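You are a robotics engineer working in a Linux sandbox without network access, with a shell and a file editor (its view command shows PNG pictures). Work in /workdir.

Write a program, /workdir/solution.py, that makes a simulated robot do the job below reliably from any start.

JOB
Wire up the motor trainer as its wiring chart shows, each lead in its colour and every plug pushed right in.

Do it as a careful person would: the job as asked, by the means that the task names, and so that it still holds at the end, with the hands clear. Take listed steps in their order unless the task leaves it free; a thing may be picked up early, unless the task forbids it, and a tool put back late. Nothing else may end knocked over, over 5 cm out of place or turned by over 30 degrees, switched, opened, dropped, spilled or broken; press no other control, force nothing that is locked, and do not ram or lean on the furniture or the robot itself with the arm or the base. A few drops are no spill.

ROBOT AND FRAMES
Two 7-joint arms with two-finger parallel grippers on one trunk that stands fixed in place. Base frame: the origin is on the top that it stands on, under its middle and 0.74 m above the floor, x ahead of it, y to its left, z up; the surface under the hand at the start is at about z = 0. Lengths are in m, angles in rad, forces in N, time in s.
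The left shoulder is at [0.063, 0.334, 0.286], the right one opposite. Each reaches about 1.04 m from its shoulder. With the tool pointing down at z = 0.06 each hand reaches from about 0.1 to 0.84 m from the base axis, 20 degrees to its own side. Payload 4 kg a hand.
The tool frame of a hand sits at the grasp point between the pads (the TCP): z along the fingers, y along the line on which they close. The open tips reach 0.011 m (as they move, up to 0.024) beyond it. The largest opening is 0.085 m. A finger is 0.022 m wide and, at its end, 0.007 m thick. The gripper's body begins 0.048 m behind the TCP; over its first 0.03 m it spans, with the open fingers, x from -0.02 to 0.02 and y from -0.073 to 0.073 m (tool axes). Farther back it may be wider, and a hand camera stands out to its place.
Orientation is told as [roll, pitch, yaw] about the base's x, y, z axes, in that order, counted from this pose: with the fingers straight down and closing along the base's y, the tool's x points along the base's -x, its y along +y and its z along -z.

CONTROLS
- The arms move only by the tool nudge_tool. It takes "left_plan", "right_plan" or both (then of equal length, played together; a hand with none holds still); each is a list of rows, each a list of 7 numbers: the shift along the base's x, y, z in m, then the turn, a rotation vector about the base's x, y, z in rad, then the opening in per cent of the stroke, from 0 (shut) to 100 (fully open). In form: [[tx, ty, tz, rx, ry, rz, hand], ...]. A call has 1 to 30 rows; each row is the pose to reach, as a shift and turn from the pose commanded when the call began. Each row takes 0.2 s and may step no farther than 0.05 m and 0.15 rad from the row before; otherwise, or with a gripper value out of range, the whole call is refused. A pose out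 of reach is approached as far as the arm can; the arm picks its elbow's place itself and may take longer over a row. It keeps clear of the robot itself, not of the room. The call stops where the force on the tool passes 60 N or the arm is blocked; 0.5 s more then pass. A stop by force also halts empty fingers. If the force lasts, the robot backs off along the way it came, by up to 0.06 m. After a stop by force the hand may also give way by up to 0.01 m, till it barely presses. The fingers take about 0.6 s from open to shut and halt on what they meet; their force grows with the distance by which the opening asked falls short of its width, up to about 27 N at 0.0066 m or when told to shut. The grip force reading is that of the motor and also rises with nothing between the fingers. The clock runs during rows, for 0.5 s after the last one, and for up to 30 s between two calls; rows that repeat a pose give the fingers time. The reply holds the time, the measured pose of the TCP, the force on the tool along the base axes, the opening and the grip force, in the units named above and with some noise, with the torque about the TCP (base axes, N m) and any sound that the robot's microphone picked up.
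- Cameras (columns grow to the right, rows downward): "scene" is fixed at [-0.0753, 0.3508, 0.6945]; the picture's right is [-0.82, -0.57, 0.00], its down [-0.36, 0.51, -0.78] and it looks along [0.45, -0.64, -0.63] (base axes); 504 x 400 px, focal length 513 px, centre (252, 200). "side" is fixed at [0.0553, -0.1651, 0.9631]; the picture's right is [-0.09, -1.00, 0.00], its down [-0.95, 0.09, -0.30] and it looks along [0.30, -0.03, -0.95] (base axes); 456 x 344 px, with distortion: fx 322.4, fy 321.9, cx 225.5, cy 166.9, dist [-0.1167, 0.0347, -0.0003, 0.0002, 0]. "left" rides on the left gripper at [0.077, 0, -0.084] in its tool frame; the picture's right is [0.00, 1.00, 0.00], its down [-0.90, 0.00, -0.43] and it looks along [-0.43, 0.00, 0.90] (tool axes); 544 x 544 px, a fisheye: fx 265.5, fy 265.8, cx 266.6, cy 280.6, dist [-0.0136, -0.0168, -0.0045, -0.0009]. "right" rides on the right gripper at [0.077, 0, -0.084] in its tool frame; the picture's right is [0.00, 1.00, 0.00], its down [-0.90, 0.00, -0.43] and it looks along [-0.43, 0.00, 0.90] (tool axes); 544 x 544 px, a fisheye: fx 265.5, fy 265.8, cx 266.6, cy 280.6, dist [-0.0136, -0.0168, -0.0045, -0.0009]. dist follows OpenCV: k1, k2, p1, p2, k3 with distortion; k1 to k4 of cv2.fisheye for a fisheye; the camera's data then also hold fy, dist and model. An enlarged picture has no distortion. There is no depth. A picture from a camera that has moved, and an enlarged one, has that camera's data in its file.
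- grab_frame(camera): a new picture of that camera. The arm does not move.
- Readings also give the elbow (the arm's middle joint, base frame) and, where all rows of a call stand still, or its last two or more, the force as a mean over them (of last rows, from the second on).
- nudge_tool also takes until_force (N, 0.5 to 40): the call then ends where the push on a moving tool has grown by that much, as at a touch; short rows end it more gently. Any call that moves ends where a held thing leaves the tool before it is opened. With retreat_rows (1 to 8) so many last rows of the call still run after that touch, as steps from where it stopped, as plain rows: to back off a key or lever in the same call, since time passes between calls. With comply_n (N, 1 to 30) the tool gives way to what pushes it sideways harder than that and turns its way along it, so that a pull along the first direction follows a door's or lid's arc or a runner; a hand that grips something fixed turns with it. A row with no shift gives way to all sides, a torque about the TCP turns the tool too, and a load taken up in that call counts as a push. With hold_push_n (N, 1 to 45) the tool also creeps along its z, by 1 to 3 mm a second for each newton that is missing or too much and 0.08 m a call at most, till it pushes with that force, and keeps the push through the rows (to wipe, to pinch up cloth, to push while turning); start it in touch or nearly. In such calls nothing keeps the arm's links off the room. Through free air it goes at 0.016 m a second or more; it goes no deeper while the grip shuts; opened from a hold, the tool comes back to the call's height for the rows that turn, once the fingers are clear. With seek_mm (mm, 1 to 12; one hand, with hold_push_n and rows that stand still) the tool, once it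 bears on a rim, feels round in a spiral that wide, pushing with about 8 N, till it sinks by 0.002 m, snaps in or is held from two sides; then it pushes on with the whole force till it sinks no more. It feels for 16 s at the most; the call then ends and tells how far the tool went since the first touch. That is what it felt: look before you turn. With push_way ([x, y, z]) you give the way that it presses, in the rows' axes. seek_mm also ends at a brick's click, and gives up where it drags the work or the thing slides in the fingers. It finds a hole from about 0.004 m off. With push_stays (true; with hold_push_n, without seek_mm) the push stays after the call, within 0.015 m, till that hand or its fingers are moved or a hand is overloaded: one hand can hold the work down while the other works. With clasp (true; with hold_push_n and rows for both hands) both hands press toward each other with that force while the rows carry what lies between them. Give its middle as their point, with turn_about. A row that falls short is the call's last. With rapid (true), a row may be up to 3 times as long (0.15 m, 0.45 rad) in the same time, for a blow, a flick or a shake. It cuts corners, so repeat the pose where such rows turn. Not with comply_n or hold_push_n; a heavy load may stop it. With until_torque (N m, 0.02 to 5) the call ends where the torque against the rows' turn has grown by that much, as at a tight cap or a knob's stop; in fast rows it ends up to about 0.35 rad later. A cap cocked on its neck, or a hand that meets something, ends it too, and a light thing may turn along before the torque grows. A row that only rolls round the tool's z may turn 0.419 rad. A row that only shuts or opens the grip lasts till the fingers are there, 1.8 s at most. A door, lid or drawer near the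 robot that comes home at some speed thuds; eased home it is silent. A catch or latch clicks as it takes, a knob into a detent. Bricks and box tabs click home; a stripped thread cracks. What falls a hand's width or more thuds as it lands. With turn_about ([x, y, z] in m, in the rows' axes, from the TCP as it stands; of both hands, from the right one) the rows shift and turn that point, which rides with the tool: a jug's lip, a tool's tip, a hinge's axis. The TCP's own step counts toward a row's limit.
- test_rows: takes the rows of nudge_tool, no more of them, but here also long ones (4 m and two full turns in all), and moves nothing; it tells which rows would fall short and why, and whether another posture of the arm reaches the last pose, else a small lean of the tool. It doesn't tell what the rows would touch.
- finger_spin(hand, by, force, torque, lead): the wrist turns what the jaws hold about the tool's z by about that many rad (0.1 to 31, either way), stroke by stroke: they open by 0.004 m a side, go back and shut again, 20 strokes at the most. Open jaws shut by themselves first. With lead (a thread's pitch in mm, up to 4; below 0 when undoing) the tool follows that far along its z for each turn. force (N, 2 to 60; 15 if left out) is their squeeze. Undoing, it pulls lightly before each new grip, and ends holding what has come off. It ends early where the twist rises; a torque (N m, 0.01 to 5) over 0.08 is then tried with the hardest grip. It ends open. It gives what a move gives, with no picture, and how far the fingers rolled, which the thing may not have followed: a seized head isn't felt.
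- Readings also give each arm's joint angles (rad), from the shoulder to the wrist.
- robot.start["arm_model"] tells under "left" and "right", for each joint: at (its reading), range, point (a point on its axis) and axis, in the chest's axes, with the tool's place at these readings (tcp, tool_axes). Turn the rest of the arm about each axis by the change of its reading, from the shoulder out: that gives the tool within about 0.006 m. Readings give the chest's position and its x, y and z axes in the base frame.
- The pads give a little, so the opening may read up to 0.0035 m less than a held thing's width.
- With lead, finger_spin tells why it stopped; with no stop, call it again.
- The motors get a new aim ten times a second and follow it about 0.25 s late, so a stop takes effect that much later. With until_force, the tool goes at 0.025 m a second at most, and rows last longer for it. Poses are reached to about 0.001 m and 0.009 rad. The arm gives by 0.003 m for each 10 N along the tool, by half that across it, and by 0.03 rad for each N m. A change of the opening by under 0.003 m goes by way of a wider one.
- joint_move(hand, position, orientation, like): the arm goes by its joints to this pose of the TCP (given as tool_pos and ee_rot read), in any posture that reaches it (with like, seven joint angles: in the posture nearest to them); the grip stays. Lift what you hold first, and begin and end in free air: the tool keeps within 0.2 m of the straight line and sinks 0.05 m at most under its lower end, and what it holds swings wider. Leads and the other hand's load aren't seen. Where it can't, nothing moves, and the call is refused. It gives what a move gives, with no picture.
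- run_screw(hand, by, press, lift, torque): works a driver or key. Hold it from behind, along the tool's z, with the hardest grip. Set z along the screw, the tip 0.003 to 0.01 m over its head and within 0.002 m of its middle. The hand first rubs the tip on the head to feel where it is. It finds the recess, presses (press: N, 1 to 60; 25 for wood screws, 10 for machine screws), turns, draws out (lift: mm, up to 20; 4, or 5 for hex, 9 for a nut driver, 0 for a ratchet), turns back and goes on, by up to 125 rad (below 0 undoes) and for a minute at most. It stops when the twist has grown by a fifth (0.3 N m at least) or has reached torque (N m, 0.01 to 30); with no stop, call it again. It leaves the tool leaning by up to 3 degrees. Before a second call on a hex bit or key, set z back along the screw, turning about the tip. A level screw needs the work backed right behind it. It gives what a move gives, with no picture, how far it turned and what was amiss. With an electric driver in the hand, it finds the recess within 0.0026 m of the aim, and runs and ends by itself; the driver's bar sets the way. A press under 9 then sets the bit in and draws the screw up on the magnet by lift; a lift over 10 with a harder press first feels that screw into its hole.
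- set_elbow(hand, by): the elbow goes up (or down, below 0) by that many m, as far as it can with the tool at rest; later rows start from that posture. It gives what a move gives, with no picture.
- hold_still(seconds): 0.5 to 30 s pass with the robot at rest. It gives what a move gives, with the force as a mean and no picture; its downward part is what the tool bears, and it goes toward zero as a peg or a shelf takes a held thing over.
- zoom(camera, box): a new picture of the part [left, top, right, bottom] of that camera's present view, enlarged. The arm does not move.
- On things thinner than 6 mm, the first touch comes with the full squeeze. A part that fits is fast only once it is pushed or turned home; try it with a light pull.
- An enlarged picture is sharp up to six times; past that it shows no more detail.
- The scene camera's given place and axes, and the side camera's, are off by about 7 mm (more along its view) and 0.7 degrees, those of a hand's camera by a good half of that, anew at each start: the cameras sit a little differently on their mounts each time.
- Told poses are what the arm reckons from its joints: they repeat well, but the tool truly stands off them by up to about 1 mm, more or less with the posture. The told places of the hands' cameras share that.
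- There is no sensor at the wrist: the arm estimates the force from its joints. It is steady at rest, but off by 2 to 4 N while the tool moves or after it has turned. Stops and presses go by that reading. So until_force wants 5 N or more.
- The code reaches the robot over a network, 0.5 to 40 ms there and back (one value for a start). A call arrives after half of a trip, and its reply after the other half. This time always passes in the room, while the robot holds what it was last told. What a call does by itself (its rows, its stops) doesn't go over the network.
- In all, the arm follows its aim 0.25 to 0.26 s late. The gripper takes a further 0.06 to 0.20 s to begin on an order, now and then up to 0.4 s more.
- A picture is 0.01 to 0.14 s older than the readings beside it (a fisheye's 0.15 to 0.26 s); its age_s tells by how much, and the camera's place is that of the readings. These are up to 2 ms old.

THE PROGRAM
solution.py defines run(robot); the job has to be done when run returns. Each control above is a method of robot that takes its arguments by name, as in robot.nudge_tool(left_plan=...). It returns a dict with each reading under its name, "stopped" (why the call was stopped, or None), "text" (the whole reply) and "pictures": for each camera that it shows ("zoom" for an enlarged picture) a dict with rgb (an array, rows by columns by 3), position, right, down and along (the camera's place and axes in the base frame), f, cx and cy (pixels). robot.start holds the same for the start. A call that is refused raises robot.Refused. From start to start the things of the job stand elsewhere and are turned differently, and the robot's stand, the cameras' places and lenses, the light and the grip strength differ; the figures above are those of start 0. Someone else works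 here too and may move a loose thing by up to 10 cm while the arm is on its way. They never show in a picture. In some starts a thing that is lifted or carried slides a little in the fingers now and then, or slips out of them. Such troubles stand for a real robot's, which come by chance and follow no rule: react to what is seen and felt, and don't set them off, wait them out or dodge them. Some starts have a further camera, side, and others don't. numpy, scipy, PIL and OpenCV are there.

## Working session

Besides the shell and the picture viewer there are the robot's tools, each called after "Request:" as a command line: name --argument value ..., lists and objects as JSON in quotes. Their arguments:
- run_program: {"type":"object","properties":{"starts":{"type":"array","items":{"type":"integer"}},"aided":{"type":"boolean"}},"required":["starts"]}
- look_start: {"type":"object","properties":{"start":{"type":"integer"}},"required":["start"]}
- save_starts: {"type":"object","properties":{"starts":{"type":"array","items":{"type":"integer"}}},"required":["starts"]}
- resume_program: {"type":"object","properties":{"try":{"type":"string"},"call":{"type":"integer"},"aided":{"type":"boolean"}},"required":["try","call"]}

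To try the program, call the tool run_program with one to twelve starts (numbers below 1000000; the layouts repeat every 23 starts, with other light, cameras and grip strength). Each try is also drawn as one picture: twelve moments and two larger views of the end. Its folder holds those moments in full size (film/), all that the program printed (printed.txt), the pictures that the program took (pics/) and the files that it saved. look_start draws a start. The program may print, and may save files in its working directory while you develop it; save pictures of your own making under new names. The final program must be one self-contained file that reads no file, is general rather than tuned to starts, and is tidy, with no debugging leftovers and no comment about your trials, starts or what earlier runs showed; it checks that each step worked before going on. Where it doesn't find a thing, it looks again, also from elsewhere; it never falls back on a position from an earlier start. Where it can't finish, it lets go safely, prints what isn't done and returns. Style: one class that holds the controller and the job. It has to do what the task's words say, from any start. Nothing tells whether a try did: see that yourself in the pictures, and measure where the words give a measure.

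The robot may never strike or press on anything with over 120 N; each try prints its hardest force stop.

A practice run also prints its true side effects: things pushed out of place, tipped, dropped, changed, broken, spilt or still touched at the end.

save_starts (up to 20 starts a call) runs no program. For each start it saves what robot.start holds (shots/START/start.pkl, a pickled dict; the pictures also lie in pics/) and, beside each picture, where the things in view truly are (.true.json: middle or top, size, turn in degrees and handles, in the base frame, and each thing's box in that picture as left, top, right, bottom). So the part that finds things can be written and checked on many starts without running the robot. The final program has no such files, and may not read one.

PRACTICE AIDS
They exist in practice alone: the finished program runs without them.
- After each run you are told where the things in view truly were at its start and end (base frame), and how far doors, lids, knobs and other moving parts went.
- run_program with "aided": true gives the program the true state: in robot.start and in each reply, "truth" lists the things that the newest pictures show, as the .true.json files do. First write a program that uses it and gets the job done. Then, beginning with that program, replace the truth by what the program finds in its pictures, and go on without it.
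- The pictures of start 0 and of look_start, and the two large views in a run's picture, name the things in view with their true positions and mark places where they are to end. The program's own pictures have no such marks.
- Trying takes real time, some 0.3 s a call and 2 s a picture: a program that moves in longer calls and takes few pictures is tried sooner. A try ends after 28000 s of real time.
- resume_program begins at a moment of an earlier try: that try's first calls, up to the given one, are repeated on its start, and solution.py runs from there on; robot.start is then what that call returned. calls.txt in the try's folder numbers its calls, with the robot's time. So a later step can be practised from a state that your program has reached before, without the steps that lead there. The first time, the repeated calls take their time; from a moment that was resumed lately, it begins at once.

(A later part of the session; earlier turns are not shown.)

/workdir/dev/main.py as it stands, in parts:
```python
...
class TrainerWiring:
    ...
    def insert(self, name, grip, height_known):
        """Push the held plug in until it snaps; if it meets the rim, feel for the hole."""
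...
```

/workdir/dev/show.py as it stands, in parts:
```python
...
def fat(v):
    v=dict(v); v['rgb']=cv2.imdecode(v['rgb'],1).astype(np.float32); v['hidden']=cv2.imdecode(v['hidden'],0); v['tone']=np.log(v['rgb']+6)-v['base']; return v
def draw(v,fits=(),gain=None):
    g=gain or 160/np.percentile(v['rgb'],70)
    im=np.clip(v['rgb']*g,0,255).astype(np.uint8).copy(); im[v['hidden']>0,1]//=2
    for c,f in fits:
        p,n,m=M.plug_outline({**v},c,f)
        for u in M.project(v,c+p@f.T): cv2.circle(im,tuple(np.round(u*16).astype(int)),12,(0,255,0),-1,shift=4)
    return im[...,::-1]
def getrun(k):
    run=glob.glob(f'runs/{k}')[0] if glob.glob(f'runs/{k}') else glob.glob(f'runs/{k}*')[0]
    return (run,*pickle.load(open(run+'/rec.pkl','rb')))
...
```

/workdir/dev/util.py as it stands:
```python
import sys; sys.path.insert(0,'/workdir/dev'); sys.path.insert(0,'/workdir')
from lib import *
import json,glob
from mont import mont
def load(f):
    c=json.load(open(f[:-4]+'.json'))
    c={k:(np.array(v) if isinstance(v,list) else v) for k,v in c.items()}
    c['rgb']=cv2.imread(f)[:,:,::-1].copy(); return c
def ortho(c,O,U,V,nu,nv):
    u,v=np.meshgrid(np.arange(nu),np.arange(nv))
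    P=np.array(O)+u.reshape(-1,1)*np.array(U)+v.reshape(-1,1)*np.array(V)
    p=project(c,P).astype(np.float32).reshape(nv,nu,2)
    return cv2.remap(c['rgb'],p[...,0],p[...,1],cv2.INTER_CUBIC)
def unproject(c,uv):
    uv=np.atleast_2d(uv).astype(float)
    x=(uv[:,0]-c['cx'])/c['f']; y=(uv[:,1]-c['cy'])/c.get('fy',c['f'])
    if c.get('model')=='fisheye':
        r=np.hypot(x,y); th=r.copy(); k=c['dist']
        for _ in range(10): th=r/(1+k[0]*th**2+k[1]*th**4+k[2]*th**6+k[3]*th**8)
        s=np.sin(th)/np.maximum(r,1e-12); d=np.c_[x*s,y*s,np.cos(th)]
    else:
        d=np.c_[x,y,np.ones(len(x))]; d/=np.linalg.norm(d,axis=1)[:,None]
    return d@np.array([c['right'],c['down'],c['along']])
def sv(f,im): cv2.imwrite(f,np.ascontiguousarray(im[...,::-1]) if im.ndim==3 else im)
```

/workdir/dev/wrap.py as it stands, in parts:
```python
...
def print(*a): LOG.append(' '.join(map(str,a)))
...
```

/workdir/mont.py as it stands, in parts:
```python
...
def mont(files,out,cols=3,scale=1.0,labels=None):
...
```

Request:
run_program --starts '[1003,2718,5150,8086,14142,27182,60221,161803,299792,602214,731945,918273]' --aided true

```text
start 1003: the program ran to its end; ended at 364 s after 239 calls; force stops 0; side effects: none; picture: runs/016_start1003/film.png
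truly, at the start (base frame, m): black lead middle [0.165, 0.044, 0.003]; black plug middle [0.26, 0.076, 0.006], turned -87.0 degrees; black plug middle [0.263, 0.022, 0.006], turned -87.0 degrees; red lead middle [0.199, -0.077, 0.003]; red plug middle [0.292, -0.038, 0.006], turned -83.0 degrees; red plug middle [0.299, -0.091, 0.006], turned -83.0 degrees; blue lead middle [0.236, -0.165, 0.003]; blue plug middle [0.33, -0.13, 0.006], turned -85.0 degrees; blue plug middle [0.335, -0.184, 0.006], turned -85.0 degrees; yellow lead middle [0.22, -0.333, 0.003]; yellow plug middle [0.298, -0.27, 0.006], turned -67.0 degrees; yellow plug middle [0.319, -0.32, 0.006], turned -67.0 degrees; wiring chart middle [0.589, -0.099, 0.133], turned -90.0 degrees; blue upper arm middle [0.298, 0.317, 0.131], turned to 43.0 degrees (shut 30.0, open 120.0); training arm turntable middle [0.325, 0.284, 0.079], turned to 40.0 degrees (shut -60.0, open 60.0)
truly, at the end (base frame, m): black lead middle [0.289, -0.011, 0.021]; black plug middle [0.382, 0.025, 0.036], turned -90.0 degrees; black plug middle [0.382, -0.065, 0.036], turned -90.0 degrees; red lead middle [0.29, 0.003, 0.02]; red plug middle [0.382, 0.06, 0.036], turned -90.0 degrees; red plug middle [0.382, -0.03, 0.036], turned -90.0 degrees; blue lead middle [0.287, -0.167, 0.019]; blue plug middle [0.382, -0.14, 0.036], turned -91.0 degrees; blue plug middle [0.382, -0.195, 0.036], turned -90.0 degrees; yellow lead middle [0.29, -0.167, 0.023]; yellow plug middle [0.382, -0.105, 0.036], turned -90.0 degrees; yellow plug middle [0.382, -0.23, 0.036], turned -90.0 degrees
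truly, parts that move: blue upper arm turns from 30 (shut) to 120 (open) degrees: 43 at the start, 43 to 43 on the way, 43 at the end; training arm turntable turns from -60 (shut) to 60 (open) degrees: 40 at the start, 40 to 40 on the way, 40 at the end; green forearm turns from -105 (shut) to 20 (open) degrees: -96 at the start, -96 to -96 on the way, -96 at the end; orange claw turns from -80 (shut) to 80 (open) degrees: 45 at the start, 45 to 45 on the way, 45 at the end
all eight plugs are in | seeks 0 pops 0 refused 0

start 2718: the program ran to its end; ended at 371 s after 240 calls; force stops 0; side effects: none; picture: runs/016_start2718/film.png
truly, at the start (base frame, m): black lead middle [0.197, 0.03, 0.003]; black plug middle [0.283, 0.083, 0.006], turned -74.0 degrees; black plug middle [0.298, 0.032, 0.006], turned -74.0 degrees; red lead middle [0.247, -0.049, 0.003]; red plug middle [0.346, -0.032, 0.006], turned -96.0 degrees; red plug middle [0.34, -0.086, 0.006], turned -96.0 degrees; blue lead middle [0.205, -0.167, 0.003]; blue plug middle [0.3, -0.135, 0.006], turned -87.0 degrees; blue plug middle [0.303, -0.189, 0.006], turned -87.0 degrees; yellow lead middle [0.244, -0.281, 0.003]; yellow plug middle [0.344, -0.27, 0.006], turned -99.0 degrees; yellow plug middle [0.335, -0.323, 0.006], turned -99.0 degrees; wiring chart middle [0.594, -0.093, 0.133], turned -88.0 degrees; blue upper arm middle [0.298, 0.318, 0.131], turned to 43.0 degrees (shut 30.0, open 120.0); training arm turntable middle [0.325, 0.284, 0.079], turned to 40.0 degrees (shut -60.0, open 60.0); green forearm middle [0.267, 0.354, 0.163], turned to -96.0 degrees (shut -105.0, open 20.0)
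truly, at the end (base frame, m): black lead middle [0.289, -0.011, 0.021]; black plug middle [0.382, 0.025, 0.036], turned -90.0 degrees; black plug middle [0.382, -0.065, 0.036], turned -90.0 degrees; red lead middle [0.29, 0.003, 0.02]; red plug middle [0.382, 0.06, 0.036], turned -90.0 degrees; red plug middle [0.382, -0.03, 0.036], turned -90.0 degrees; blue lead middle [0.287, -0.167, 0.02]; blue plug middle [0.382, -0.14, 0.036], turned -90.0 degrees; blue plug middle [0.382, -0.195, 0.036], turned -90.0 degrees; yellow lead middle [0.29, -0.167, 0.023]; yellow plug middle [0.382, -0.105, 0.036], turned -90.0 degrees; yellow plug middle [0.381, -0.23, 0.036], turned -90.0 degrees
truly, parts that move: blue upper arm turns from 30 (shut) to 120 (open) degrees: 43 at the start, 43 to 43 on the way, 43 at the end; training arm turntable turns from -60 (shut) to 60 (open) degrees: 40 at the start, 40 to 40 on the way, 40 at the end; green forearm turns from -105 (shut) to 20 (open) degrees: -96 at the start, -96 to -96 on the way, -96 at the end
all eight plugs are in | seeks 0 pops 0 refused 0

start 5150: the program ran to its end; ended at 365 s after 239 calls; force stops 0; side effects: none; picture: runs/016_start5150/film.png
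truly, at the start (base frame, m): black lead middle [0.247, 0.063, 0.003]; black plug middle [0.34, 0.101, 0.006], turned -83.0 degrees; black plug middle [0.346, 0.048, 0.006], turned -83.0 degrees; red lead middle [0.182, -0.095, 0.003]; red plug middle [0.281, -0.073, 0.006], turned -93.0 degrees; red plug middle [0.278, -0.127, 0.006], turned -93.0 degrees; blue lead middle [0.203, -0.189, 0.003]; blue plug middle [0.301, -0.169, 0.006], turned -94.0 degrees; blue plug middle [0.297, -0.222, 0.006], turned -94.0 degrees; yellow lead middle [0.214, -0.344, 0.003]; yellow plug middle [0.304, -0.3, 0.006], turned -79.0 degrees; yellow plug middle [0.314, -0.353, 0.006], turned -79.0 degrees; wiring chart middle [0.598, -0.121, 0.133], turned -88.0 degrees; training arm turntable middle [0.325, 0.234, 0.079], turned to 40.0 degrees (shut -60.0, open 60.0); blue upper arm middle [0.298, 0.267, 0.131], turned to 43.0 degrees (shut 30.0, open 120.0)
truly, at the end (base frame, m): black lead middle [0.288, -0.07, 0.021]; black plug middle [0.382, -0.025, 0.036], turned -90.0 degrees; black plug middle [0.382, -0.115, 0.036], turned -90.0 degrees; red lead middle [0.288, -0.035, 0.02]; red plug middle [0.382, 0.01, 0.036], turned -90.0 degrees; red plug middle [0.382, -0.08, 0.036], turned -90.0 degrees; blue lead middle [0.287, -0.218, 0.021]; blue plug middle [0.382, -0.19, 0.036], turned -90.0 degrees; blue plug middle [0.382, -0.245, 0.036], turned -90.0 degrees; yellow lead middle [0.291, -0.217, 0.019]; yellow plug middle [0.382, -0.155, 0.036], turned -90.0 degrees; yellow plug middle [0.382, -0.28, 0.036], turned -90.0 degrees
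truly, parts that move: training arm turntable turns from -60 (shut) to 60 (open) degrees: 40 at the start, 40 to 40 on the way, 40 at the end; blue upper arm turns from 30 (shut) to 120 (open) degrees: 43 at the start, 43 to 43 on the way, 43 at the end; green forearm turns from -105 (shut) to 20 (open) degrees: -96 at the start, -96 to -96 on the way, -96 at the end
all eight plugs are in | seeks 1 pops 0 refused 0

start 8086: the program ran to its end; ended at 380 s after 257 calls; force stops 0; side effects: none; picture: runs/016_start8086/film.png
truly, at the start (base frame, m): black lead middle [0.188, 0.119, 0.003]; black plug middle [0.288, 0.129, 0.006], turned -100.0 degrees; black plug middle [0.279, 0.076, 0.006], turned -100.0 degrees; red lead middle [0.25, 0.041, 0.003]; red plug middle [0.349, 0.065, 0.006], turned -95.0 degrees; red plug middle [0.344, 0.011, 0.006], turned -95.0 degrees; blue lead middle [0.204, -0.106, 0.003]; blue plug middle [0.304, -0.098, 0.006], turned -101.0 degrees; blue plug middle [0.294, -0.151, 0.006], turned -101.0 degrees; yellow lead middle [0.209, -0.227, 0.003]; yellow plug middle [0.308, -0.21, 0.006], turned -96.0 degrees; yellow plug middle [0.302, -0.264, 0.006], turned -96.0 degrees; wiring chart middle [0.599, -0.086, 0.133], turned -89.0 degrees; training arm turntable middle [0.325, 0.284, 0.079], turned to 40.0 degrees (shut -60.0, open 60.0); blue upper arm middle [0.298, 0.317, 0.131], turned to 43.0 degrees (shut 30.0, open 120.0)
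truly, at the end (base frame, m): black lead middle [0.288, -0.02, 0.022]; black plug middle [0.382, 0.025, 0.036], turned -90.0 degrees; black plug middle [0.382, -0.065, 0.036], turned -90.0 degrees; red lead middle [0.288, 0.01, 0.02]; red plug middle [0.382, 0.06, 0.036], turned -90.0 degrees; red plug middle [0.382, -0.03, 0.036], turned -90.0 degrees; blue lead middle [0.289, -0.167, 0.016]; blue plug middle [0.382, -0.14, 0.036], turned -90.0 degrees; blue plug middle [0.381, -0.195, 0.036], turned -90.0 degrees; yellow lead middle [0.29, -0.167, 0.021]; yellow plug middle [0.382, -0.105, 0.036], turned -90.0 degrees; yellow plug middle [0.382, -0.23, 0.036], turned -90.0 degrees
truly, parts that move: training arm turntable turns from -60 (shut) to 60 (open) degrees: 40 at the start, 40 to 40 on the way, 40 at the end; blue upper arm turns from 30 (shut) to 120 (open) degrees: 43 at the start, 43 to 43 on the way, 43 at the end; green forearm turns from -105 (shut) to 20 (open) degrees: -96 at the start, -96 to -96 on the way, -96 at the end
setback: the fingers met something beside the plug
all eight plugs are in | seeks 0 pops 0 refused 0

start 14142: the program ran to its end; ended at 366 s after 240 calls; force stops 0; side effects: none; picture: runs/016_start14142/film.png
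truly, at the start (base frame, m): black lead middle [0.148, -0.009, 0.004]; black plug middle [0.24, 0.033, 0.006], turned -81.0 degrees; black plug middle [0.248, -0.021, 0.006], turned -81.0 degrees; red lead middle [0.23, -0.024, 0.003]; red plug middle [0.322, 0.018, 0.006], turned -81.0 degrees; red plug middle [0.33, -0.035, 0.006], turned -81.0 degrees; blue lead middle [0.241, -0.115, 0.003]; blue plug middle [0.34, -0.099, 0.006], turned -96.0 degrees; blue plug middle [0.334, -0.153, 0.006], turned -96.0 degrees; yellow lead middle [0.243, -0.308, 0.003]; yellow plug middle [0.338, -0.273, 0.006], turned -85.0 degrees; yellow plug middle [0.342, -0.327, 0.006], turned -85.0 degrees; wiring chart middle [0.597, -0.145, 0.133], turned -90.0 degrees; training arm turntable middle [0.325, 0.234, 0.079], turned to 40.0 degrees (shut -60.0, open 60.0); blue upper arm middle [0.298, 0.268, 0.131], turned to 43.0 degrees (shut 30.0, open 120.0)
truly, at the end (base frame, m): black lead middle [0.288, -0.07, 0.022]; black plug middle [0.382, -0.025, 0.036], turned -90.0 degrees; black plug middle [0.382, -0.115, 0.036], turned -90.0 degrees; red lead middle [0.288, -0.035, 0.019]; red plug middle [0.382, 0.01, 0.036], turned -90.0 degrees; red plug middle [0.382, -0.08, 0.036], turned -90.0 degrees; blue lead middle [0.286, -0.217, 0.021]; blue plug middle [0.382, -0.19, 0.036], turned -91.0 degrees; blue plug middle [0.381, -0.245, 0.036], turned -90.0 degrees; yellow lead middle [0.291, -0.217, 0.019]; yellow plug middle [0.382, -0.155, 0.036], turned -90.0 degrees; yellow plug middle [0.382, -0.28, 0.036], turned -90.0 degrees
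truly, parts that move: training arm turntable turns from -60 (shut) to 60 (open) degrees: 40 at the start, 40 to 40 on the way, 40 at the end; blue upper arm turns from 30 (shut) to 120 (open) degrees: 43 at the start, 43 to 43 on the way, 43 at the end; green forearm turns from -105 (shut) to 20 (open) degrees: -96 at the start, -96 to -96 on the way, -96 at the end
all eight plugs are in | seeks 0 pops 0 refused 0

start 27182: the program ran to its end; ended at 351 s after 241 calls; force stops 0; side effects: none; picture: runs/016_start27182/film.png
truly, at the start (base frame, m): black lead middle [0.233, 0.044, 0.003]; black plug middle [0.334, 0.048, 0.006], turned -103.0 degrees; black plug middle [0.322, -0.004, 0.006], turned -103.0 degrees; red lead middle [0.238, -0.042, 0.003]; red plug middle [0.337, -0.058, 0.006], turned -115.0 degrees; red plug middle [0.315, -0.107, 0.006], turned -115.0 degrees; blue lead middle [0.245, -0.17, 0.003]; blue plug middle [0.345, -0.169, 0.006], turned -105.0 degrees; blue plug middle [0.331, -0.221, 0.006], turned -105.0 degrees; yellow lead middle [0.235, -0.243, 0.003]; yellow plug middle [0.333, -0.268, 0.006], turned -120.0 degrees; yellow plug middle [0.305, -0.315, 0.006], turned -120.0 degrees; wiring chart middle [0.647, -0.142, 0.133], turned -89.0 degrees; training arm turntable middle [0.375, 0.234, 0.079], turned to 40.0 degrees (shut -60.0, open 60.0); blue upper arm middle [0.348, 0.268, 0.131], turned to 43.0 degrees (shut 30.0, open 120.0); green forearm middle [0.317, 0.304, 0.163], turned to -96.0 degrees (shut -105.0, open 20.0)
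truly, at the end (base frame, m): black lead middle [0.347, -0.07, 0.022]; black plug middle [0.432, -0.115, 0.036], turned -90.0 degrees; black plug middle [0.432, -0.025, 0.036], turned -90.0 degrees; red lead middle [0.338, -0.035, 0.02]; red plug middle [0.432, 0.01, 0.036], turned -90.0 degrees; red plug middle [0.432, -0.08, 0.036], turned -90.0 degrees; blue lead middle [0.337, -0.217, 0.02]; blue plug middle [0.432, -0.19, 0.036], turned -90.0 degrees; blue plug middle [0.432, -0.245, 0.036], turned -90.0 degrees; yellow lead middle [0.34, -0.217, 0.023]; yellow plug middle [0.432, -0.155, 0.036], turned -90.0 degrees; yellow plug middle [0.432, -0.28, 0.036], turned -90.0 degrees
truly, parts that move: training arm turntable turns from -60 (shut) to 60 (open) degrees: 40 at the start, 40 to 40 on the way, 40 at the end; blue upper arm turns from 30 (shut) to 120 (open) degrees: 43 at the start, 43 to 43 on the way, 43 at the end; green forearm turns from -105 (shut) to 20 (open) degrees: -96 at the start, -96 to -96 on the way, -96 at the end; orange claw turns from -80 (shut) to 80 (open) degrees: 45 at the start, 45 to 45 on the way, 45 at the end
all eight plugs are in | seeks 0 pops 0 refused 0

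start 60221: the program ran to its end; ended at 342 s after 241 calls; force stops 0; side effects: none; picture: runs/016_start60221/film.png
truly, at the start (base frame, m): black lead middle [0.273, 0.004, 0.003]; black plug middle [0.37, 0.031, 0.006], turned -90.0 degrees; black plug middle [0.37, -0.023, 0.006], turned -90.0 degrees; red lead middle [0.245, -0.09, 0.003]; red plug middle [0.341, -0.058, 0.006], turned -87.0 degrees; red plug middle [0.344, -0.112, 0.006], turned -87.0 degrees; blue lead middle [0.275, -0.251, 0.003]; blue plug middle [0.341, -0.174, 0.006], turned -57.0 degrees; blue plug middle [0.37, -0.22, 0.006], turned -56.0 degrees; yellow lead middle [0.224, -0.256, 0.005]; yellow plug middle [0.321, -0.282, 0.006], turned -120.0 degrees; yellow plug middle [0.294, -0.326, 0.006], turned -119.0 degrees; blue upper arm middle [0.348, 0.268, 0.131], turned to 43.0 degrees (shut 30.0, open 120.0); wiring chart middle [0.647, -0.145, 0.133], turned -90.0 degrees; training arm turntable middle [0.375, 0.234, 0.079], turned to 40.0 degrees (shut -60.0, open 60.0); green forearm middle [0.317, 0.304, 0.163], turned to -96.0 degrees (shut -105.0, open 20.0)
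truly, at the end (base frame, m): black lead middle [0.338, -0.07, 0.022]; black plug middle [0.432, -0.025, 0.036], turned -90.0 degrees; black plug middle [0.432, -0.115, 0.036], turned -90.0 degrees; red lead middle [0.338, -0.036, 0.019]; red plug middle [0.432, 0.01, 0.036], turned -89.0 degrees; red plug middle [0.432, -0.08, 0.036], turned -90.0 degrees; blue lead middle [0.337, -0.217, 0.02]; blue plug middle [0.432, -0.19, 0.036], turned -90.0 degrees; blue plug middle [0.432, -0.245, 0.036], turned -90.0 degrees; yellow lead middle [0.34, -0.217, 0.022]; yellow plug middle [0.432, -0.155, 0.036], turned -90.0 degrees; yellow plug middle [0.432, -0.28, 0.036], turned -90.0 degrees
truly, parts that move: blue upper arm turns from 30 (shut) to 120 (open) degrees: 43 at the start, 43 to 43 on the way, 43 at the end; training arm turntable turns from -60 (shut) to 60 (open) degrees: 40 at the start, 40 to 40 on the way, 40 at the end; green forearm turns from -105 (shut) to 20 (open) degrees: -96 at the start, -96 to -96 on the way, -96 at the end; orange claw turns from -80 (shut) to 80 (open) degrees: 45 at the start, 45 to 45 on the way, 45 at the end
all eight plugs are in | seeks 0 pops 0 refused 0

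start 161803: the program ran to its end; ended at 365 s after 239 calls; force stops 0; side effects: none; picture: runs/016_start161803/film.png
truly, at the start (base frame, m): black lead middle [0.247, 0.063, 0.003]; black plug middle [0.34, 0.101, 0.006], turned -83.0 degrees; black plug middle [0.346, 0.048, 0.006], turned -83.0 degrees; red lead middle [0.182, -0.095, 0.003]; red plug middle [0.281, -0.073, 0.006], turned -93.0 degrees; red plug middle [0.278, -0.127, 0.006], turned -93.0 degrees; blue lead middle [0.203, -0.189, 0.003]; blue plug middle [0.301, -0.169, 0.006], turned -94.0 degrees; blue plug middle [0.297, -0.222, 0.006], turned -94.0 degrees; yellow lead middle [0.214, -0.344, 0.003]; yellow plug middle [0.304, -0.3, 0.006], turned -79.0 degrees; yellow plug middle [0.314, -0.353, 0.006], turned -79.0 degrees; wiring chart middle [0.598, -0.121, 0.133], turned -88.0 degrees; blue upper arm middle [0.298, 0.267, 0.131], turned to 43.0 degrees (shut 30.0, open 120.0); training arm turntable middle [0.325, 0.234, 0.079], turned to 40.0 degrees (shut -60.0, open 60.0); green forearm middle [0.267, 0.304, 0.163], turned to -96.0 degrees (shut -105.0, open 20.0)
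truly, at the end (base frame, m): black lead middle [0.288, -0.07, 0.021]; black plug middle [0.382, -0.025, 0.036], turned -90.0 degrees; black plug middle [0.382, -0.115, 0.036], turned -90.0 degrees; red lead middle [0.288, -0.035, 0.02]; red plug middle [0.382, 0.01, 0.036], turned -90.0 degrees; red plug middle [0.382, -0.08, 0.036], turned -90.0 degrees; blue lead middle [0.287, -0.218, 0.021]; blue plug middle [0.382, -0.19, 0.036], turned -90.0 degrees; blue plug middle [0.382, -0.245, 0.036], turned -90.0 degrees; yellow lead middle [0.291, -0.217, 0.019]; yellow plug middle [0.382, -0.155, 0.036], turned -90.0 degrees; yellow plug middle [0.382, -0.28, 0.036], turned -90.0 degrees
truly, parts that move: blue upper arm turns from 30 (shut) to 120 (open) degrees: 43 at the start, 43 to 43 on the way, 43 at the end; training arm turntable turns from -60 (shut) to 60 (open) degrees: 40 at the start, 40 to 40 on the way, 40 at the end; green forearm turns from -105 (shut) to 20 (open) degrees: -96 at the start, -96 to -96 on the way, -96 at the end; orange claw turns from -80 (shut) to 80 (open) degrees: 45 at the start, 45 to 45 on the way, 45 at the end
all eight plugs are in | seeks 0 pops 0 refused 0

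start 299792: the program ran to its end; ended at 366 s after 239 calls; force stops 0; side effects: none; picture: runs/016_start299792/film.png
truly, at the start (base frame, m): black lead middle [0.233, 0.003, 0.003]; black plug middle [0.334, -0.005, 0.006], turned -110.0 degrees; black plug middle [0.315, -0.056, 0.006], turned -110.0 degrees; red lead middle [0.189, -0.178, 0.003]; red plug middle [0.267, -0.115, 0.006], turned -66.0 degrees; red plug middle [0.288, -0.164, 0.006], turned -66.0 degrees; blue lead middle [0.251, -0.28, 0.003]; blue plug middle [0.344, -0.242, 0.006], turned -83.0 degrees; blue plug middle [0.35, -0.296, 0.006], turned -83.0 degrees; yellow lead middle [0.221, -0.404, 0.003]; yellow plug middle [0.304, -0.347, 0.006], turned -71.0 degrees; yellow plug middle [0.322, -0.398, 0.006], turned -71.0 degrees; wiring chart middle [0.594, -0.199, 0.133], turned -92.0 degrees; blue upper arm middle [0.298, 0.217, 0.131], turned to 43.0 degrees (shut 30.0, open 120.0); training arm turntable middle [0.325, 0.184, 0.079], turned to 40.0 degrees (shut -60.0, open 60.0); green forearm middle [0.267, 0.254, 0.163], turned to -96.0 degrees (shut -105.0, open 20.0)
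truly, at the end (base frame, m): black lead middle [0.289, -0.11, 0.021]; black plug middle [0.382, -0.075, 0.036], turned -90.0 degrees; black plug middle [0.382, -0.165, 0.036], turned -90.0 degrees; red lead middle [0.29, -0.097, 0.019]; red plug middle [0.382, -0.04, 0.036], turned -90.0 degrees; red plug middle [0.382, -0.13, 0.036], turned -90.0 degrees; blue lead middle [0.287, -0.267, 0.02]; blue plug middle [0.382, -0.24, 0.036], turned -90.0 degrees; blue plug middle [0.382, -0.295, 0.036], turned -90.0 degrees; yellow lead middle [0.29, -0.267, 0.023]; yellow plug middle [0.382, -0.205, 0.036], turned -90.0 degrees; yellow plug middle [0.382, -0.33, 0.036], turned -90.0 degrees
truly, parts that move: blue upper arm turns from 30 (shut) to 120 (open) degrees: 43 at the start, 43 to 43 on the way, 43 at the end; training arm turntable turns from -60 (shut) to 60 (open) degrees: 40 at the start, 40 to 40 on the way, 40 at the end; green forearm turns from -105 (shut) to 20 (open) degrees: -96 at the start, -96 to -96 on the way, -96 at the end; orange claw turns from -80 (shut) to 80 (open) degrees: 45 at the start, 45 to 45 on the way, 45 at the end
all eight plugs are in | seeks 0 pops 0 refused 0

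start 602214: the program ran to its end; ended at 371 s after 254 calls; force stops 0; side effects: none; picture: runs/016_start602214/film.png
truly, at the start (base frame, m): black lead middle [0.25, 0.038, 0.003]; black plug middle [0.343, 0.076, 0.006], turned -83.0 degrees; black plug middle [0.349, 0.022, 0.006], turned -83.0 degrees; red lead middle [0.171, -0.056, 0.003]; red plug middle [0.265, -0.02, 0.006], turned -85.0 degrees; red plug middle [0.27, -0.074, 0.006], turned -85.0 degrees; blue lead middle [0.231, -0.177, 0.003]; blue plug middle [0.327, -0.148, 0.006], turned -88.0 degrees; blue plug middle [0.328, -0.202, 0.006], turned -88.0 degrees; yellow lead middle [0.167, -0.238, 0.003]; yellow plug middle [0.268, -0.239, 0.006], turned -106.0 degrees; yellow plug middle [0.253, -0.291, 0.006], turned -106.0 degrees; wiring chart middle [0.598, -0.056, 0.133], turned -89.0 degrees; blue upper arm middle [0.298, 0.317, 0.131], turned to 43.0 degrees (shut 30.0, open 120.0); training arm turntable middle [0.325, 0.284, 0.079], turned to 40.0 degrees (shut -60.0, open 60.0)
truly, at the end (base frame, m): black lead middle [0.288, -0.021, 0.021]; black plug middle [0.382, 0.025, 0.036], turned -90.0 degrees; black plug middle [0.382, -0.065, 0.036], turned -90.0 degrees; red lead middle [0.292, 0.004, 0.018]; red plug middle [0.382, 0.06, 0.036], turned -90.0 degrees; red plug middle [0.382, -0.03, 0.036], turned -90.0 degrees; blue lead middle [0.287, -0.167, 0.02]; blue plug middle [0.382, -0.14, 0.036], turned -90.0 degrees; blue plug middle [0.382, -0.195, 0.036], turned -90.0 degrees; yellow lead middle [0.29, -0.167, 0.023]; yellow plug middle [0.382, -0.105, 0.036], turned -90.0 degrees; yellow plug middle [0.382, -0.23, 0.036], turned -90.0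 degrees
truly, parts that move: blue upper arm turns from 30 (shut) to 120 (open) degrees: 43 at the start, 43 to 43 on the way, 43 at the end; training arm turntable turns from -60 (shut) to 60 (open) degrees: 40 at the start, 40 to 40 on the way, 40 at the end; green forearm turns from -105 (shut) to 20 (open) degrees: -96 at the start, -96 to -96 on the way, -96 at the end
setback: neither arm reaches a loose plug
all eight plugs are in | seeks 0 pops 0 refused 0

start 731945: the program ran to its end; ended at 370 s after 244 calls; force stops 0; side effects: none; picture: runs/016_start731945/film.png
truly, at the start (base frame, m): black lead middle [0.211, 0.149, 0.003]; black plug middle [0.312, 0.138, 0.006], turned -112.0 degrees; black plug middle [0.292, 0.088, 0.006], turned -112.0 degrees; red lead middle [0.186, -0.008, 0.003]; red plug middle [0.284, 0.016, 0.006], turned -91.0 degrees; red plug middle [0.283, -0.038, 0.006], turned -91.0 degrees; blue lead middle [0.259, -0.102, 0.003]; blue plug middle [0.355, -0.133, 0.006], turned -123.0 degrees; blue plug middle [0.325, -0.178, 0.006], turned -123.0 degrees; yellow lead middle [0.134, -0.156, 0.003]; yellow plug middle [0.235, -0.157, 0.006], turned -106.0 degrees; yellow plug middle [0.22, -0.209, 0.006], turned -106.0 degrees; wiring chart middle [0.597, -0.095, 0.133], turned -90.0 degrees; training arm turntable middle [0.325, 0.284, 0.079], turned to 40.0 degrees (shut -60.0, open 60.0); blue upper arm middle [0.298, 0.317, 0.131], turned to 43.0 degrees (shut 30.0, open 120.0); green forearm middle [0.267, 0.354, 0.163], turned to -96.0 degrees (shut -105.0, open 20.0)
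truly, at the end (base frame, m): black lead middle [0.288, -0.02, 0.022]; black plug middle [0.382, 0.025, 0.036], turned -90.0 degrees; black plug middle [0.382, -0.065, 0.036], turned -90.0 degrees; red lead middle [0.288, 0.015, 0.02]; red plug middle [0.382, 0.06, 0.036], turned -90.0 degrees; red plug middle [0.382, -0.03, 0.036], turned -90.0 degrees; blue lead middle [0.287, -0.167, 0.02]; blue plug middle [0.382, -0.14, 0.036], turned -90.0 degrees; blue plug middle [0.382, -0.195, 0.036], turned -90.0 degrees; yellow lead middle [0.29, -0.168, 0.021]; yellow plug middle [0.382, -0.105, 0.036], turned -90.0 degrees; yellow plug middle [0.382, -0.23, 0.036], turned -90.0 degrees
truly, parts that move: training arm turntable turns from -60 (shut) to 60 (open) degrees: 40 at the start, 40 to 40 on the way, 40 at the end; blue upper arm turns from 30 (shut) to 120 (open) degrees: 43 at the start, 43 to 43 on the way, 43 at the end; green forearm turns from -105 (shut) to 20 (open) degrees: -96 at the start, -96 to -96 on the way, -96 at the end; orange claw turns from -80 (shut) to 80 (open) degrees: 45 at the start, 45 to 45 on the way, 45 at the end
all eight plugs are in | seeks 0 pops 0 refused 0

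start 918273: the program ran to its end; ended at 372 s after 239 calls; force stops 0; side effects: none; picture: runs/016_start918273/film.png
truly, at the start (base frame, m): black lead middle [0.247, 0.063, 0.003]; black plug middle [0.34, 0.101, 0.006], turned -83.0 degrees; black plug middle [0.346, 0.048, 0.006], turned -83.0 degrees; red lead middle [0.182, -0.095, 0.003]; red plug middle [0.281, -0.073, 0.006], turned -93.0 degrees; red plug middle [0.278, -0.127, 0.006], turned -93.0 degrees; blue lead middle [0.203, -0.189, 0.003]; blue plug middle [0.301, -0.169, 0.006], turned -94.0 degrees; blue plug middle [0.297, -0.222, 0.006], turned -94.0 degrees; yellow lead middle [0.214, -0.344, 0.003]; yellow plug middle [0.304, -0.3, 0.006], turned -79.0 degrees; yellow plug middle [0.314, -0.353, 0.006], turned -79.0 degrees; wiring chart middle [0.598, -0.121, 0.133], turned -88.0 degrees; blue upper arm middle [0.298, 0.267, 0.131], turned to 43.0 degrees (shut 30.0, open 120.0); training arm turntable middle [0.325, 0.234, 0.079], turned to 40.0 degrees (shut -60.0, open 60.0); green forearm middle [0.267, 0.304, 0.163], turned to -96.0 degrees (shut -105.0, open 20.0)
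truly, at the end (base frame, m): black lead middle [0.288, -0.07, 0.021]; black plug middle [0.382, -0.025, 0.036], turned -90.0 degrees; black plug middle [0.382, -0.115, 0.036], turned -90.0 degrees; red lead middle [0.288, -0.035, 0.02]; red plug middle [0.382, 0.01, 0.036], turned -90.0 degrees; red plug middle [0.382, -0.08, 0.036], turned -90.0 degrees; blue lead middle [0.287, -0.218, 0.021]; blue plug middle [0.382, -0.19, 0.036], turned -90.0 degrees; blue plug middle [0.382, -0.245, 0.036], turned -90.0 degrees; yellow lead middle [0.291, -0.217, 0.019]; yellow plug middle [0.382, -0.155, 0.036], turned -90.0 degrees; yellow plug middle [0.382, -0.28, 0.036], turned -89.0 degrees
truly, parts that move: blue upper arm turns from 30 (shut) to 120 (open) degrees: 43 at the start, 43 to 43 on the way, 43 at the end; training arm turntable turns from -60 (shut) to 60 (open) degrees: 40 at the start, 40 to 40 on the way, 40 at the end; green forearm turns from -105 (shut) to 20 (open) degrees: -96 at the start, -96 to -96 on the way, -96 at the end; orange claw turns from -80 (shut) to 80 (open) degrees: 45 at the start, 45 to 45 on the way, 45 at the end
all eight plugs are in | seeks 0 pops 0 refused 0
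```

```bash
cd /workdir; ls runs | tail -3; grep -v '^   #' runs/016_start602214/log.txt | grep -v 'socket\|depth' | cut -c1-170 | grep -B10 -A10 setback; echo ==; grep -B9 -A1 setback runs/016_start8086/log.txt | cut -c1-190; echo ==; grep -B6 -A3 seek_mm runs/016_start5150/log.txt | cut -c1-330; echo ==; for s in 2718 8086 14142; do grep 'socket M[12]' runs/016_start$s/log.txt; done; grep -h '  depth' runs/01[456]*/log.txt | awk '{print $2}' | sort -n | awk '{a[NR]=$1} END{print a[1],a[2],a[3],a[int(NR/10)],a[int(NR/2)],a[NR]}'
```

```text
016_start731945
016_start8086
016_start918273
  found black 1.18 [-49.0, 170.0] err [5.2, 0.9, -1.0] yaw 37.4/34.0 pitch -0.0/0 z [0.0, 0.014]
MOVE red [-71.0, 126.0] yaw 30 -> 12V hind 1.43 cost 0.06 ('left', -0.004, 0.0, False, None) 0.1s
  fit1 red score 1.00 [-73.2, 123.9, 7.4] err [1.8, 0.2, 0.4] yaw 29.1/29.0 pitch -0.0/0 z [0.0, 0.014]
  fit2 red score 1.00 [-73.2, 123.9, 7.5] err [1.7, 0.2, 0.5] yaw 29.1/29.0 pitch -0.1/0 z [0.0, 0.014]
  WAY 0.06 ('left', -0.004, 0.0, False, None) landing [0.0, 0.0]
  exit [0.0, 0.0]
  held red score 0.85 err [1.2, 1.1, -0.2] yaw -0.1/0.0 pitch -0.8/0 z [0.03, 0.044]
  lineup hole [0.0, 0.5, 0.6] grip [-3.9, 0.0, 19.6] -> [-3.6, 0.6, 19.0] turn [-0.0, -0.6, -0.2]
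the red plug snapped into 12V
  found black 1.05 [-68.0, 312.0] err [3.5, 146.2, -1.0] yaw 7.4/35.0 pitch -0.0/0 z [0.0, 0.014]
setback: neither arm reaches a loose plug
  found black 0.95 [-68.0, 155.0] err [22.9, 4.7, -1.0] yaw -157.6/35.0 pitch -0.0/0 z [0.0, 0.014]
MOVE black [-68.0, 155.0] yaw -158 -> 0V hind 0.37 cost 0.98 ('right', -0.004, 0.0, False, None) 0.6s
  fit1 black score 0.77 [-51.3, 166.6, 4.5] err [0.1, 0.8, -2.5] yaw 35.6/35.0 pitch -0.2/0 z [0.0, 0.014]
  fit2 black score 0.89 [-51.4, 166.5, 6.0] err [-0.0, 0.8, -1.0] yaw 35.5/35.0 pitch -0.5/0 z [0.0, 0.014]
  WAY 1.60 ('right', -0.013, -0.15, False, None) landing [0.0, 16.0]
  exit [4.0, 12.0]
  held black score 0.78 err [2.2, 0.3, 0.2] yaw -0.5/-1.0 pitch 4.0/0 z [0.029, 0.044]
  held black score 0.64 err [-0.4, 0.6, 0.6] yaw -0.0/-1.0 pitch -4.3/-4 z [0.028, 0.046]
  held black score 0.78 err [-0.8, 0.6, 1.2] yaw 0.0/0.0 pitch 0.0/0 z [0.029, 0.043]
  lineup hole [0.0, 0.1, 0.5] grip [-12.8, 0.0, 26.3] -> [-12.1, 0.1, 25.0] turn [0.0, 0.1, 0.4]
==
   #190 nudge l t=294.0 [0.3915, -0.1204, 0.1399] [0.0, -0.001, 0.007] F [-0.7, 1.1, 1.5] w 0.0205   
   #191 zoom
  fit1 yellow score 1.00 [-89.2, -114.9, 5.0] err [-0.2, -0.7, -1.0] yaw -5.5/-6.0 pitch -0.1/0 z [0.0, 0.012]
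  fit2 yellow score 0.85 [-89.2, -114.9, 6.6] err [-0.1, -0.7, 0.5] yaw -5.4/-6.0 pitch 0.1/0 z [0.0, 0.012]
  WAY 0.56 ('left', -0.004, 0.0, False, None) landing [36.0, 0.0]
   #192 joint l t=297.2 [0.3024, -0.2096, 0.1405] [0.0, 0.0, -0.093] F [-0.1, -0.1, 0.4] w 0.0205  ('q', [1.124, 0.808, -0.045, 1.178, 0.037, 1.155, 2.065], [1.12, 0.81, -0.05, 1.18, 0.04, 1
   #193 nudge l t=299.5 [0.3374, -0.2141, 0.0738] [0.0, -0.002, -0.094] F [-0.9, -0.4, -0.9] w 0.0205   
   #194 nudge l t=301.6 [0.338, -0.2144, 0.0475] [0.002, -0.001, -0.092] F [-0.5, -0.4, 3.9] w 0.0205 {'until_force': 6}  ["stopped in row 8 (left hand): the force on the tool changed by as 
   #195 nudge l t=302.8 [0.338, -0.2146, 0.0449] [0.0, -0.007, -0.093] F [-0.3, 0.1, 4.8] w 0.0209 {'until_force': 6}  ["stopped in row 4 (left hand): the force on the tool changed by as muc
setback: the fingers met something beside the plug
   #196 nudge l t=304.1 [0.3372, -0.2131, 0.1377] [-0.003, 0.002, -0.092] F [-0.2, 0.8, 0.3] w 0.0205   
==
   #127 nudge l t=215.2 [0.3503, -0.0251, 0.0528] [0.0, 0.068, 0.004] F [0.2, -2.5, 0.5] w 0.0123   
   #128 zoom
  held black score 0.62 err [0.1, -0.1, 1.1] yaw -0.6/1.0 pitch 1.8/4 z [0.025, 0.042]
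  lineup hole [0.0, 0.0, 0.0] grip [-4.1, -0.0, 16.3] -> [-4.1, -0.9, 18.4] turn [-0.1, 1.7, 0.8]
   #129 nudge l t=216.7 [0.3583, -0.0249, 0.0552] [-0.002, 0.035, 0.012] F [1.3, -1.8, 0.1] w 0.0123   
   #130 nudge l t=218.6 [0.3645, -0.0252, 0.0558] [0.005, 0.039, 0.011] F [-0.6, 0.4, 2.2] w 0.0123 {'until_force': 16}  ["stopped in row 7 (left hand): the force on the tool changed by as much as was asked; the commanded pose now lies on the row's line, as far along as th"]
   #131 nudge l t=222.5 [0.3772, -0.0247, 0.0563] [-0.003, 0.079, 0.002] F [-2.2, 0.5, 0.2] w 0.0123 {'seek_mm': 4}  ['the left tool went since the first touch: [0.0067, 0.0005, 0.0005]', 'heard: snap', 'stopped in row 3 (left hand): it sank and bears again, or is held from two sides; the commanded pose is now the measured one']
  depth 14.2
   #132 nudge l t=223.6 [0.3772, -0.0247, 0.0564] [-0.003, 0.079, 0.002] F [-0.9, 0.5, 0.8] w 0.02   
   #133 nudge l t=224.7 [0.3837, -0.0242, 0.141] [-0.005, 0.079, 0.002] F [-0.9, 0.2, -0.4] w 0.02   
==
  socket M1 score 0.89 [1.3, 0.6, 0.1] err [1.8, -0.1, 0.1] yaw -0.0/0.0 pitch 0.1/0 z [0.029, 0.043]
  socket M2 score 0.85 [0.0, 0.4, 0.1] err [1.4, -0.3, 0.1] yaw 0.2/0.0 pitch 0.2/1 z [0.029, 0.043]
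  socket M1 score 0.88 [-0.5, 0.1, -0.4] err [0.4, -0.2, -0.4] yaw 0.1/0.0 pitch 0.0/-1 z [0.029, 0.042]
  socket M2 score 0.76 [0.5, -0.4, 0.2] err [0.5, -0.7, 0.2] yaw 0.3/0.0 pitch -0.0/0 z [0.029, 0.043]
  socket M1 score 0.91 [-0.8, 0.8, -0.5] err [-0.8, 1.2, -0.5] yaw -0.0/0.0 pitch -0.1/0 z [0.03, 0.042]
  socket M2 score 0.90 [0.6, 0.5, 0.1] err [-0.6, 1.0, 0.1] yaw 0.4/0.0 pitch -0.1/0 z [0.029, 0.043]
12.5 12.6 12.7 13.5 14.3 15.6
```

```bash
cd /workdir; python3 - <<'E'
import sys; sys.path.insert(0,'dev')
from show import *
for rn,col,y in (('016_start2718','yellow',-0.23),('016_start8086','blue',-0.195),('016_start14142','blue',-0.245)):
    run,rec,log=getrun(rn); o=[]
    for n,name,kw,r in log:
        for t in r.get('truth') or []:
            if t['name']==col+' plug' and abs(t['centre'][1]-y)<0.003 and t['centre'][2]>0.03: o.append((n,t['centre'][0]))
    print(rn,[x for i,x in enumerate(o) if i==0 or x[1]!=o[i-1][1]])
E
grep -B7 -A1 'snapped into M2' runs/016_start2718/log.txt | cut -c1-150; grep -B7 -A1 'snapped into M1' runs/016_start8086/log.txt | cut -c1-150;  grep -B7 -A1 'snapped into M1' runs/016_start14142/log.txt | cut -c1-150; echo; grep -h "until_force': 16" runs/01[456]*/log.txt | grep -c snap;  grep -h "until_force': 16" runs/01[456]*/log.txt | grep -vc stopped
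rm -f v/a.png; python3 - <<'E'
import sys; sys.path.insert(0,'dev')
from show import *
run,rec,log=getrun('016_start602214'); ims=[];lab=[]
for r in [r for r in rec if r['kind']=='find' and len(r['views'])>1][-2:]:
    for v in r['views'][1:]: ims.append(draw(fat(v),[p[1:3] for p in r['out']])); lab.append(str(r['n']))
mont(ims,'v/a.png',2,0.9,lab)
E
```

```text
016_start2718 [(219, 0.356), (222, 0.362), (223, 0.381)]
016_start8086 [(150, 0.356), (153, 0.364), (154, 0.382), (195, 0.381)]
016_start14142 [(103, 0.355), (106, 0.362), (107, 0.381)]
  lineup hole [0.0, 0.8, 1.2] grip [-4.0, 0.0, 22.2] -> [-6.1, 0.1, 22.1] turn [0.0, -0.7, 0.1]
   #222 nudge l t=352.3 [0.3529, -0.2299, 0.0577] [0.002, -0.136, -0.005] F [1.4, -0.4, 0.9] w 0.0128   
   #223 nudge l t=354.6 [0.3722, -0.2303, 0.0577] [0.003, -0.126, -0.009] F [-7.4, 0.9, -1.1] w 0.0128 {'until_force': 16}  ['heard: snap']
  depth 12.5
   #224 nudge l t=355.3 [0.3725, -0.2303, 0.0575] [0.0, -0.132, -0.007] F [-2.2, -2.1, -2.9] w 0.0128   
   #225 nudge l t=356.6 [0.3734, -0.2295, 0.0581] [0.0, -0.133, 0.002] F [0.5, -0.3, 0.4] w 0.02   
   #226 nudge l t=357.8 [0.3618, -0.2298, 0.1398] [-0.001, -0.133, 0.002] F [1.2, -1.3, -0.7] w 0.02   
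the yellow plug snapped into M2
   #227 joint l t=359.9 [0.4318, -0.0026, 0.1648] [-0.002, 0.0, -0.004] F [0.0, -0.3, -0.9] w 0.02  ('q', [0.588, 0.593, -0.222, 1.534, 0.143, 1.03, 2
  lineup hole [-0.0, 0.4, 0.3] grip [-3.9, -0.0, 19.6] -> [-3.9, 0.0, 19.8] turn [-0.0, 0.4, 0.1]
   #153 nudge l t=247.7 [0.3576, -0.1951, 0.0561] [0.003, -0.003, 0.002] F [0.7, 0.4, -1.6] w 0.0121   
   #154 nudge l t=250.1 [0.3764, -0.1954, 0.056] [0.009, 0.007, 0.0] F [-8.8, 1.5, 2.4] w 0.0121 {'until_force': 16}  ['heard: snap']
  depth 14.3
   #155 nudge l t=250.8 [0.3762, -0.1954, 0.0558] [0.003, 0.0, 0.002] F [-2.1, -0.9, -0.8] w 0.0121   
   #156 nudge l t=251.9 [0.3774, -0.1948, 0.0561] [-0.005, -0.003, 0.002] F [0.7, -1.0, 0.7] w 0.02   
   #157 nudge l t=253.0 [0.3772, -0.1948, 0.1406] [-0.002, -0.004, 0.002] F [0.0, -0.8, -0.9] w 0.02   
the blue plug snapped into M1
   #158 joint l t=254.6 [0.3219, -0.0944, 0.2355] [-0.004, 0.0, 0.003] F [-0.1, -3.2, 0.0] w 0.02  ('q', [0.899, 0.515, -0.185, 1.417, 0.094, 1.216, 2
  lineup hole [0.0, 0.5, 0.9] grip [-4.4, 0.0, 20.8] -> [-5.8, 1.3, 21.4] turn [0.0, -2.9, 0.2]
   #106 nudge l t=181.8 [0.3562, -0.2453, 0.0587] [-0.002, 0.056, 0.0] F [2.0, -0.4, -0.8] w 0.012   
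   #107 nudge l t=184.1 [0.3748, -0.2453, 0.0571] [0.002, 0.068, -0.002] F [-9.6, -0.4, -1.9] w 0.012 {'until_force': 16}  ['heard: snap']
  depth 12.8
   #108 nudge l t=184.8 [0.375, -0.2452, 0.0568] [-0.001, 0.06, -0.002] F [-4.9, -2.0, -5.2] w 0.012   
   #109 nudge l t=186.3 [0.3749, -0.2453, 0.0569] [-0.004, 0.056, 0.0] F [-2.4, 0.7, -0.3] w 0.02   
   #110 nudge l t=188.2 [0.3797, -0.2453, 0.1393] [-0.002, 0.056, 0.0] F [-3.0, -0.1, -0.5] w 0.02   
the blue plug snapped into M1
   #111 joint l t=190.2 [0.3219, -0.1444, 0.2344] [-0.003, 0.0, -0.002] F [-0.7, -1.4, -1.2] w 0.02  ('q', [0.976, 0.613, -0.157, 1.246, 0.093, 1.286,

207
206
```

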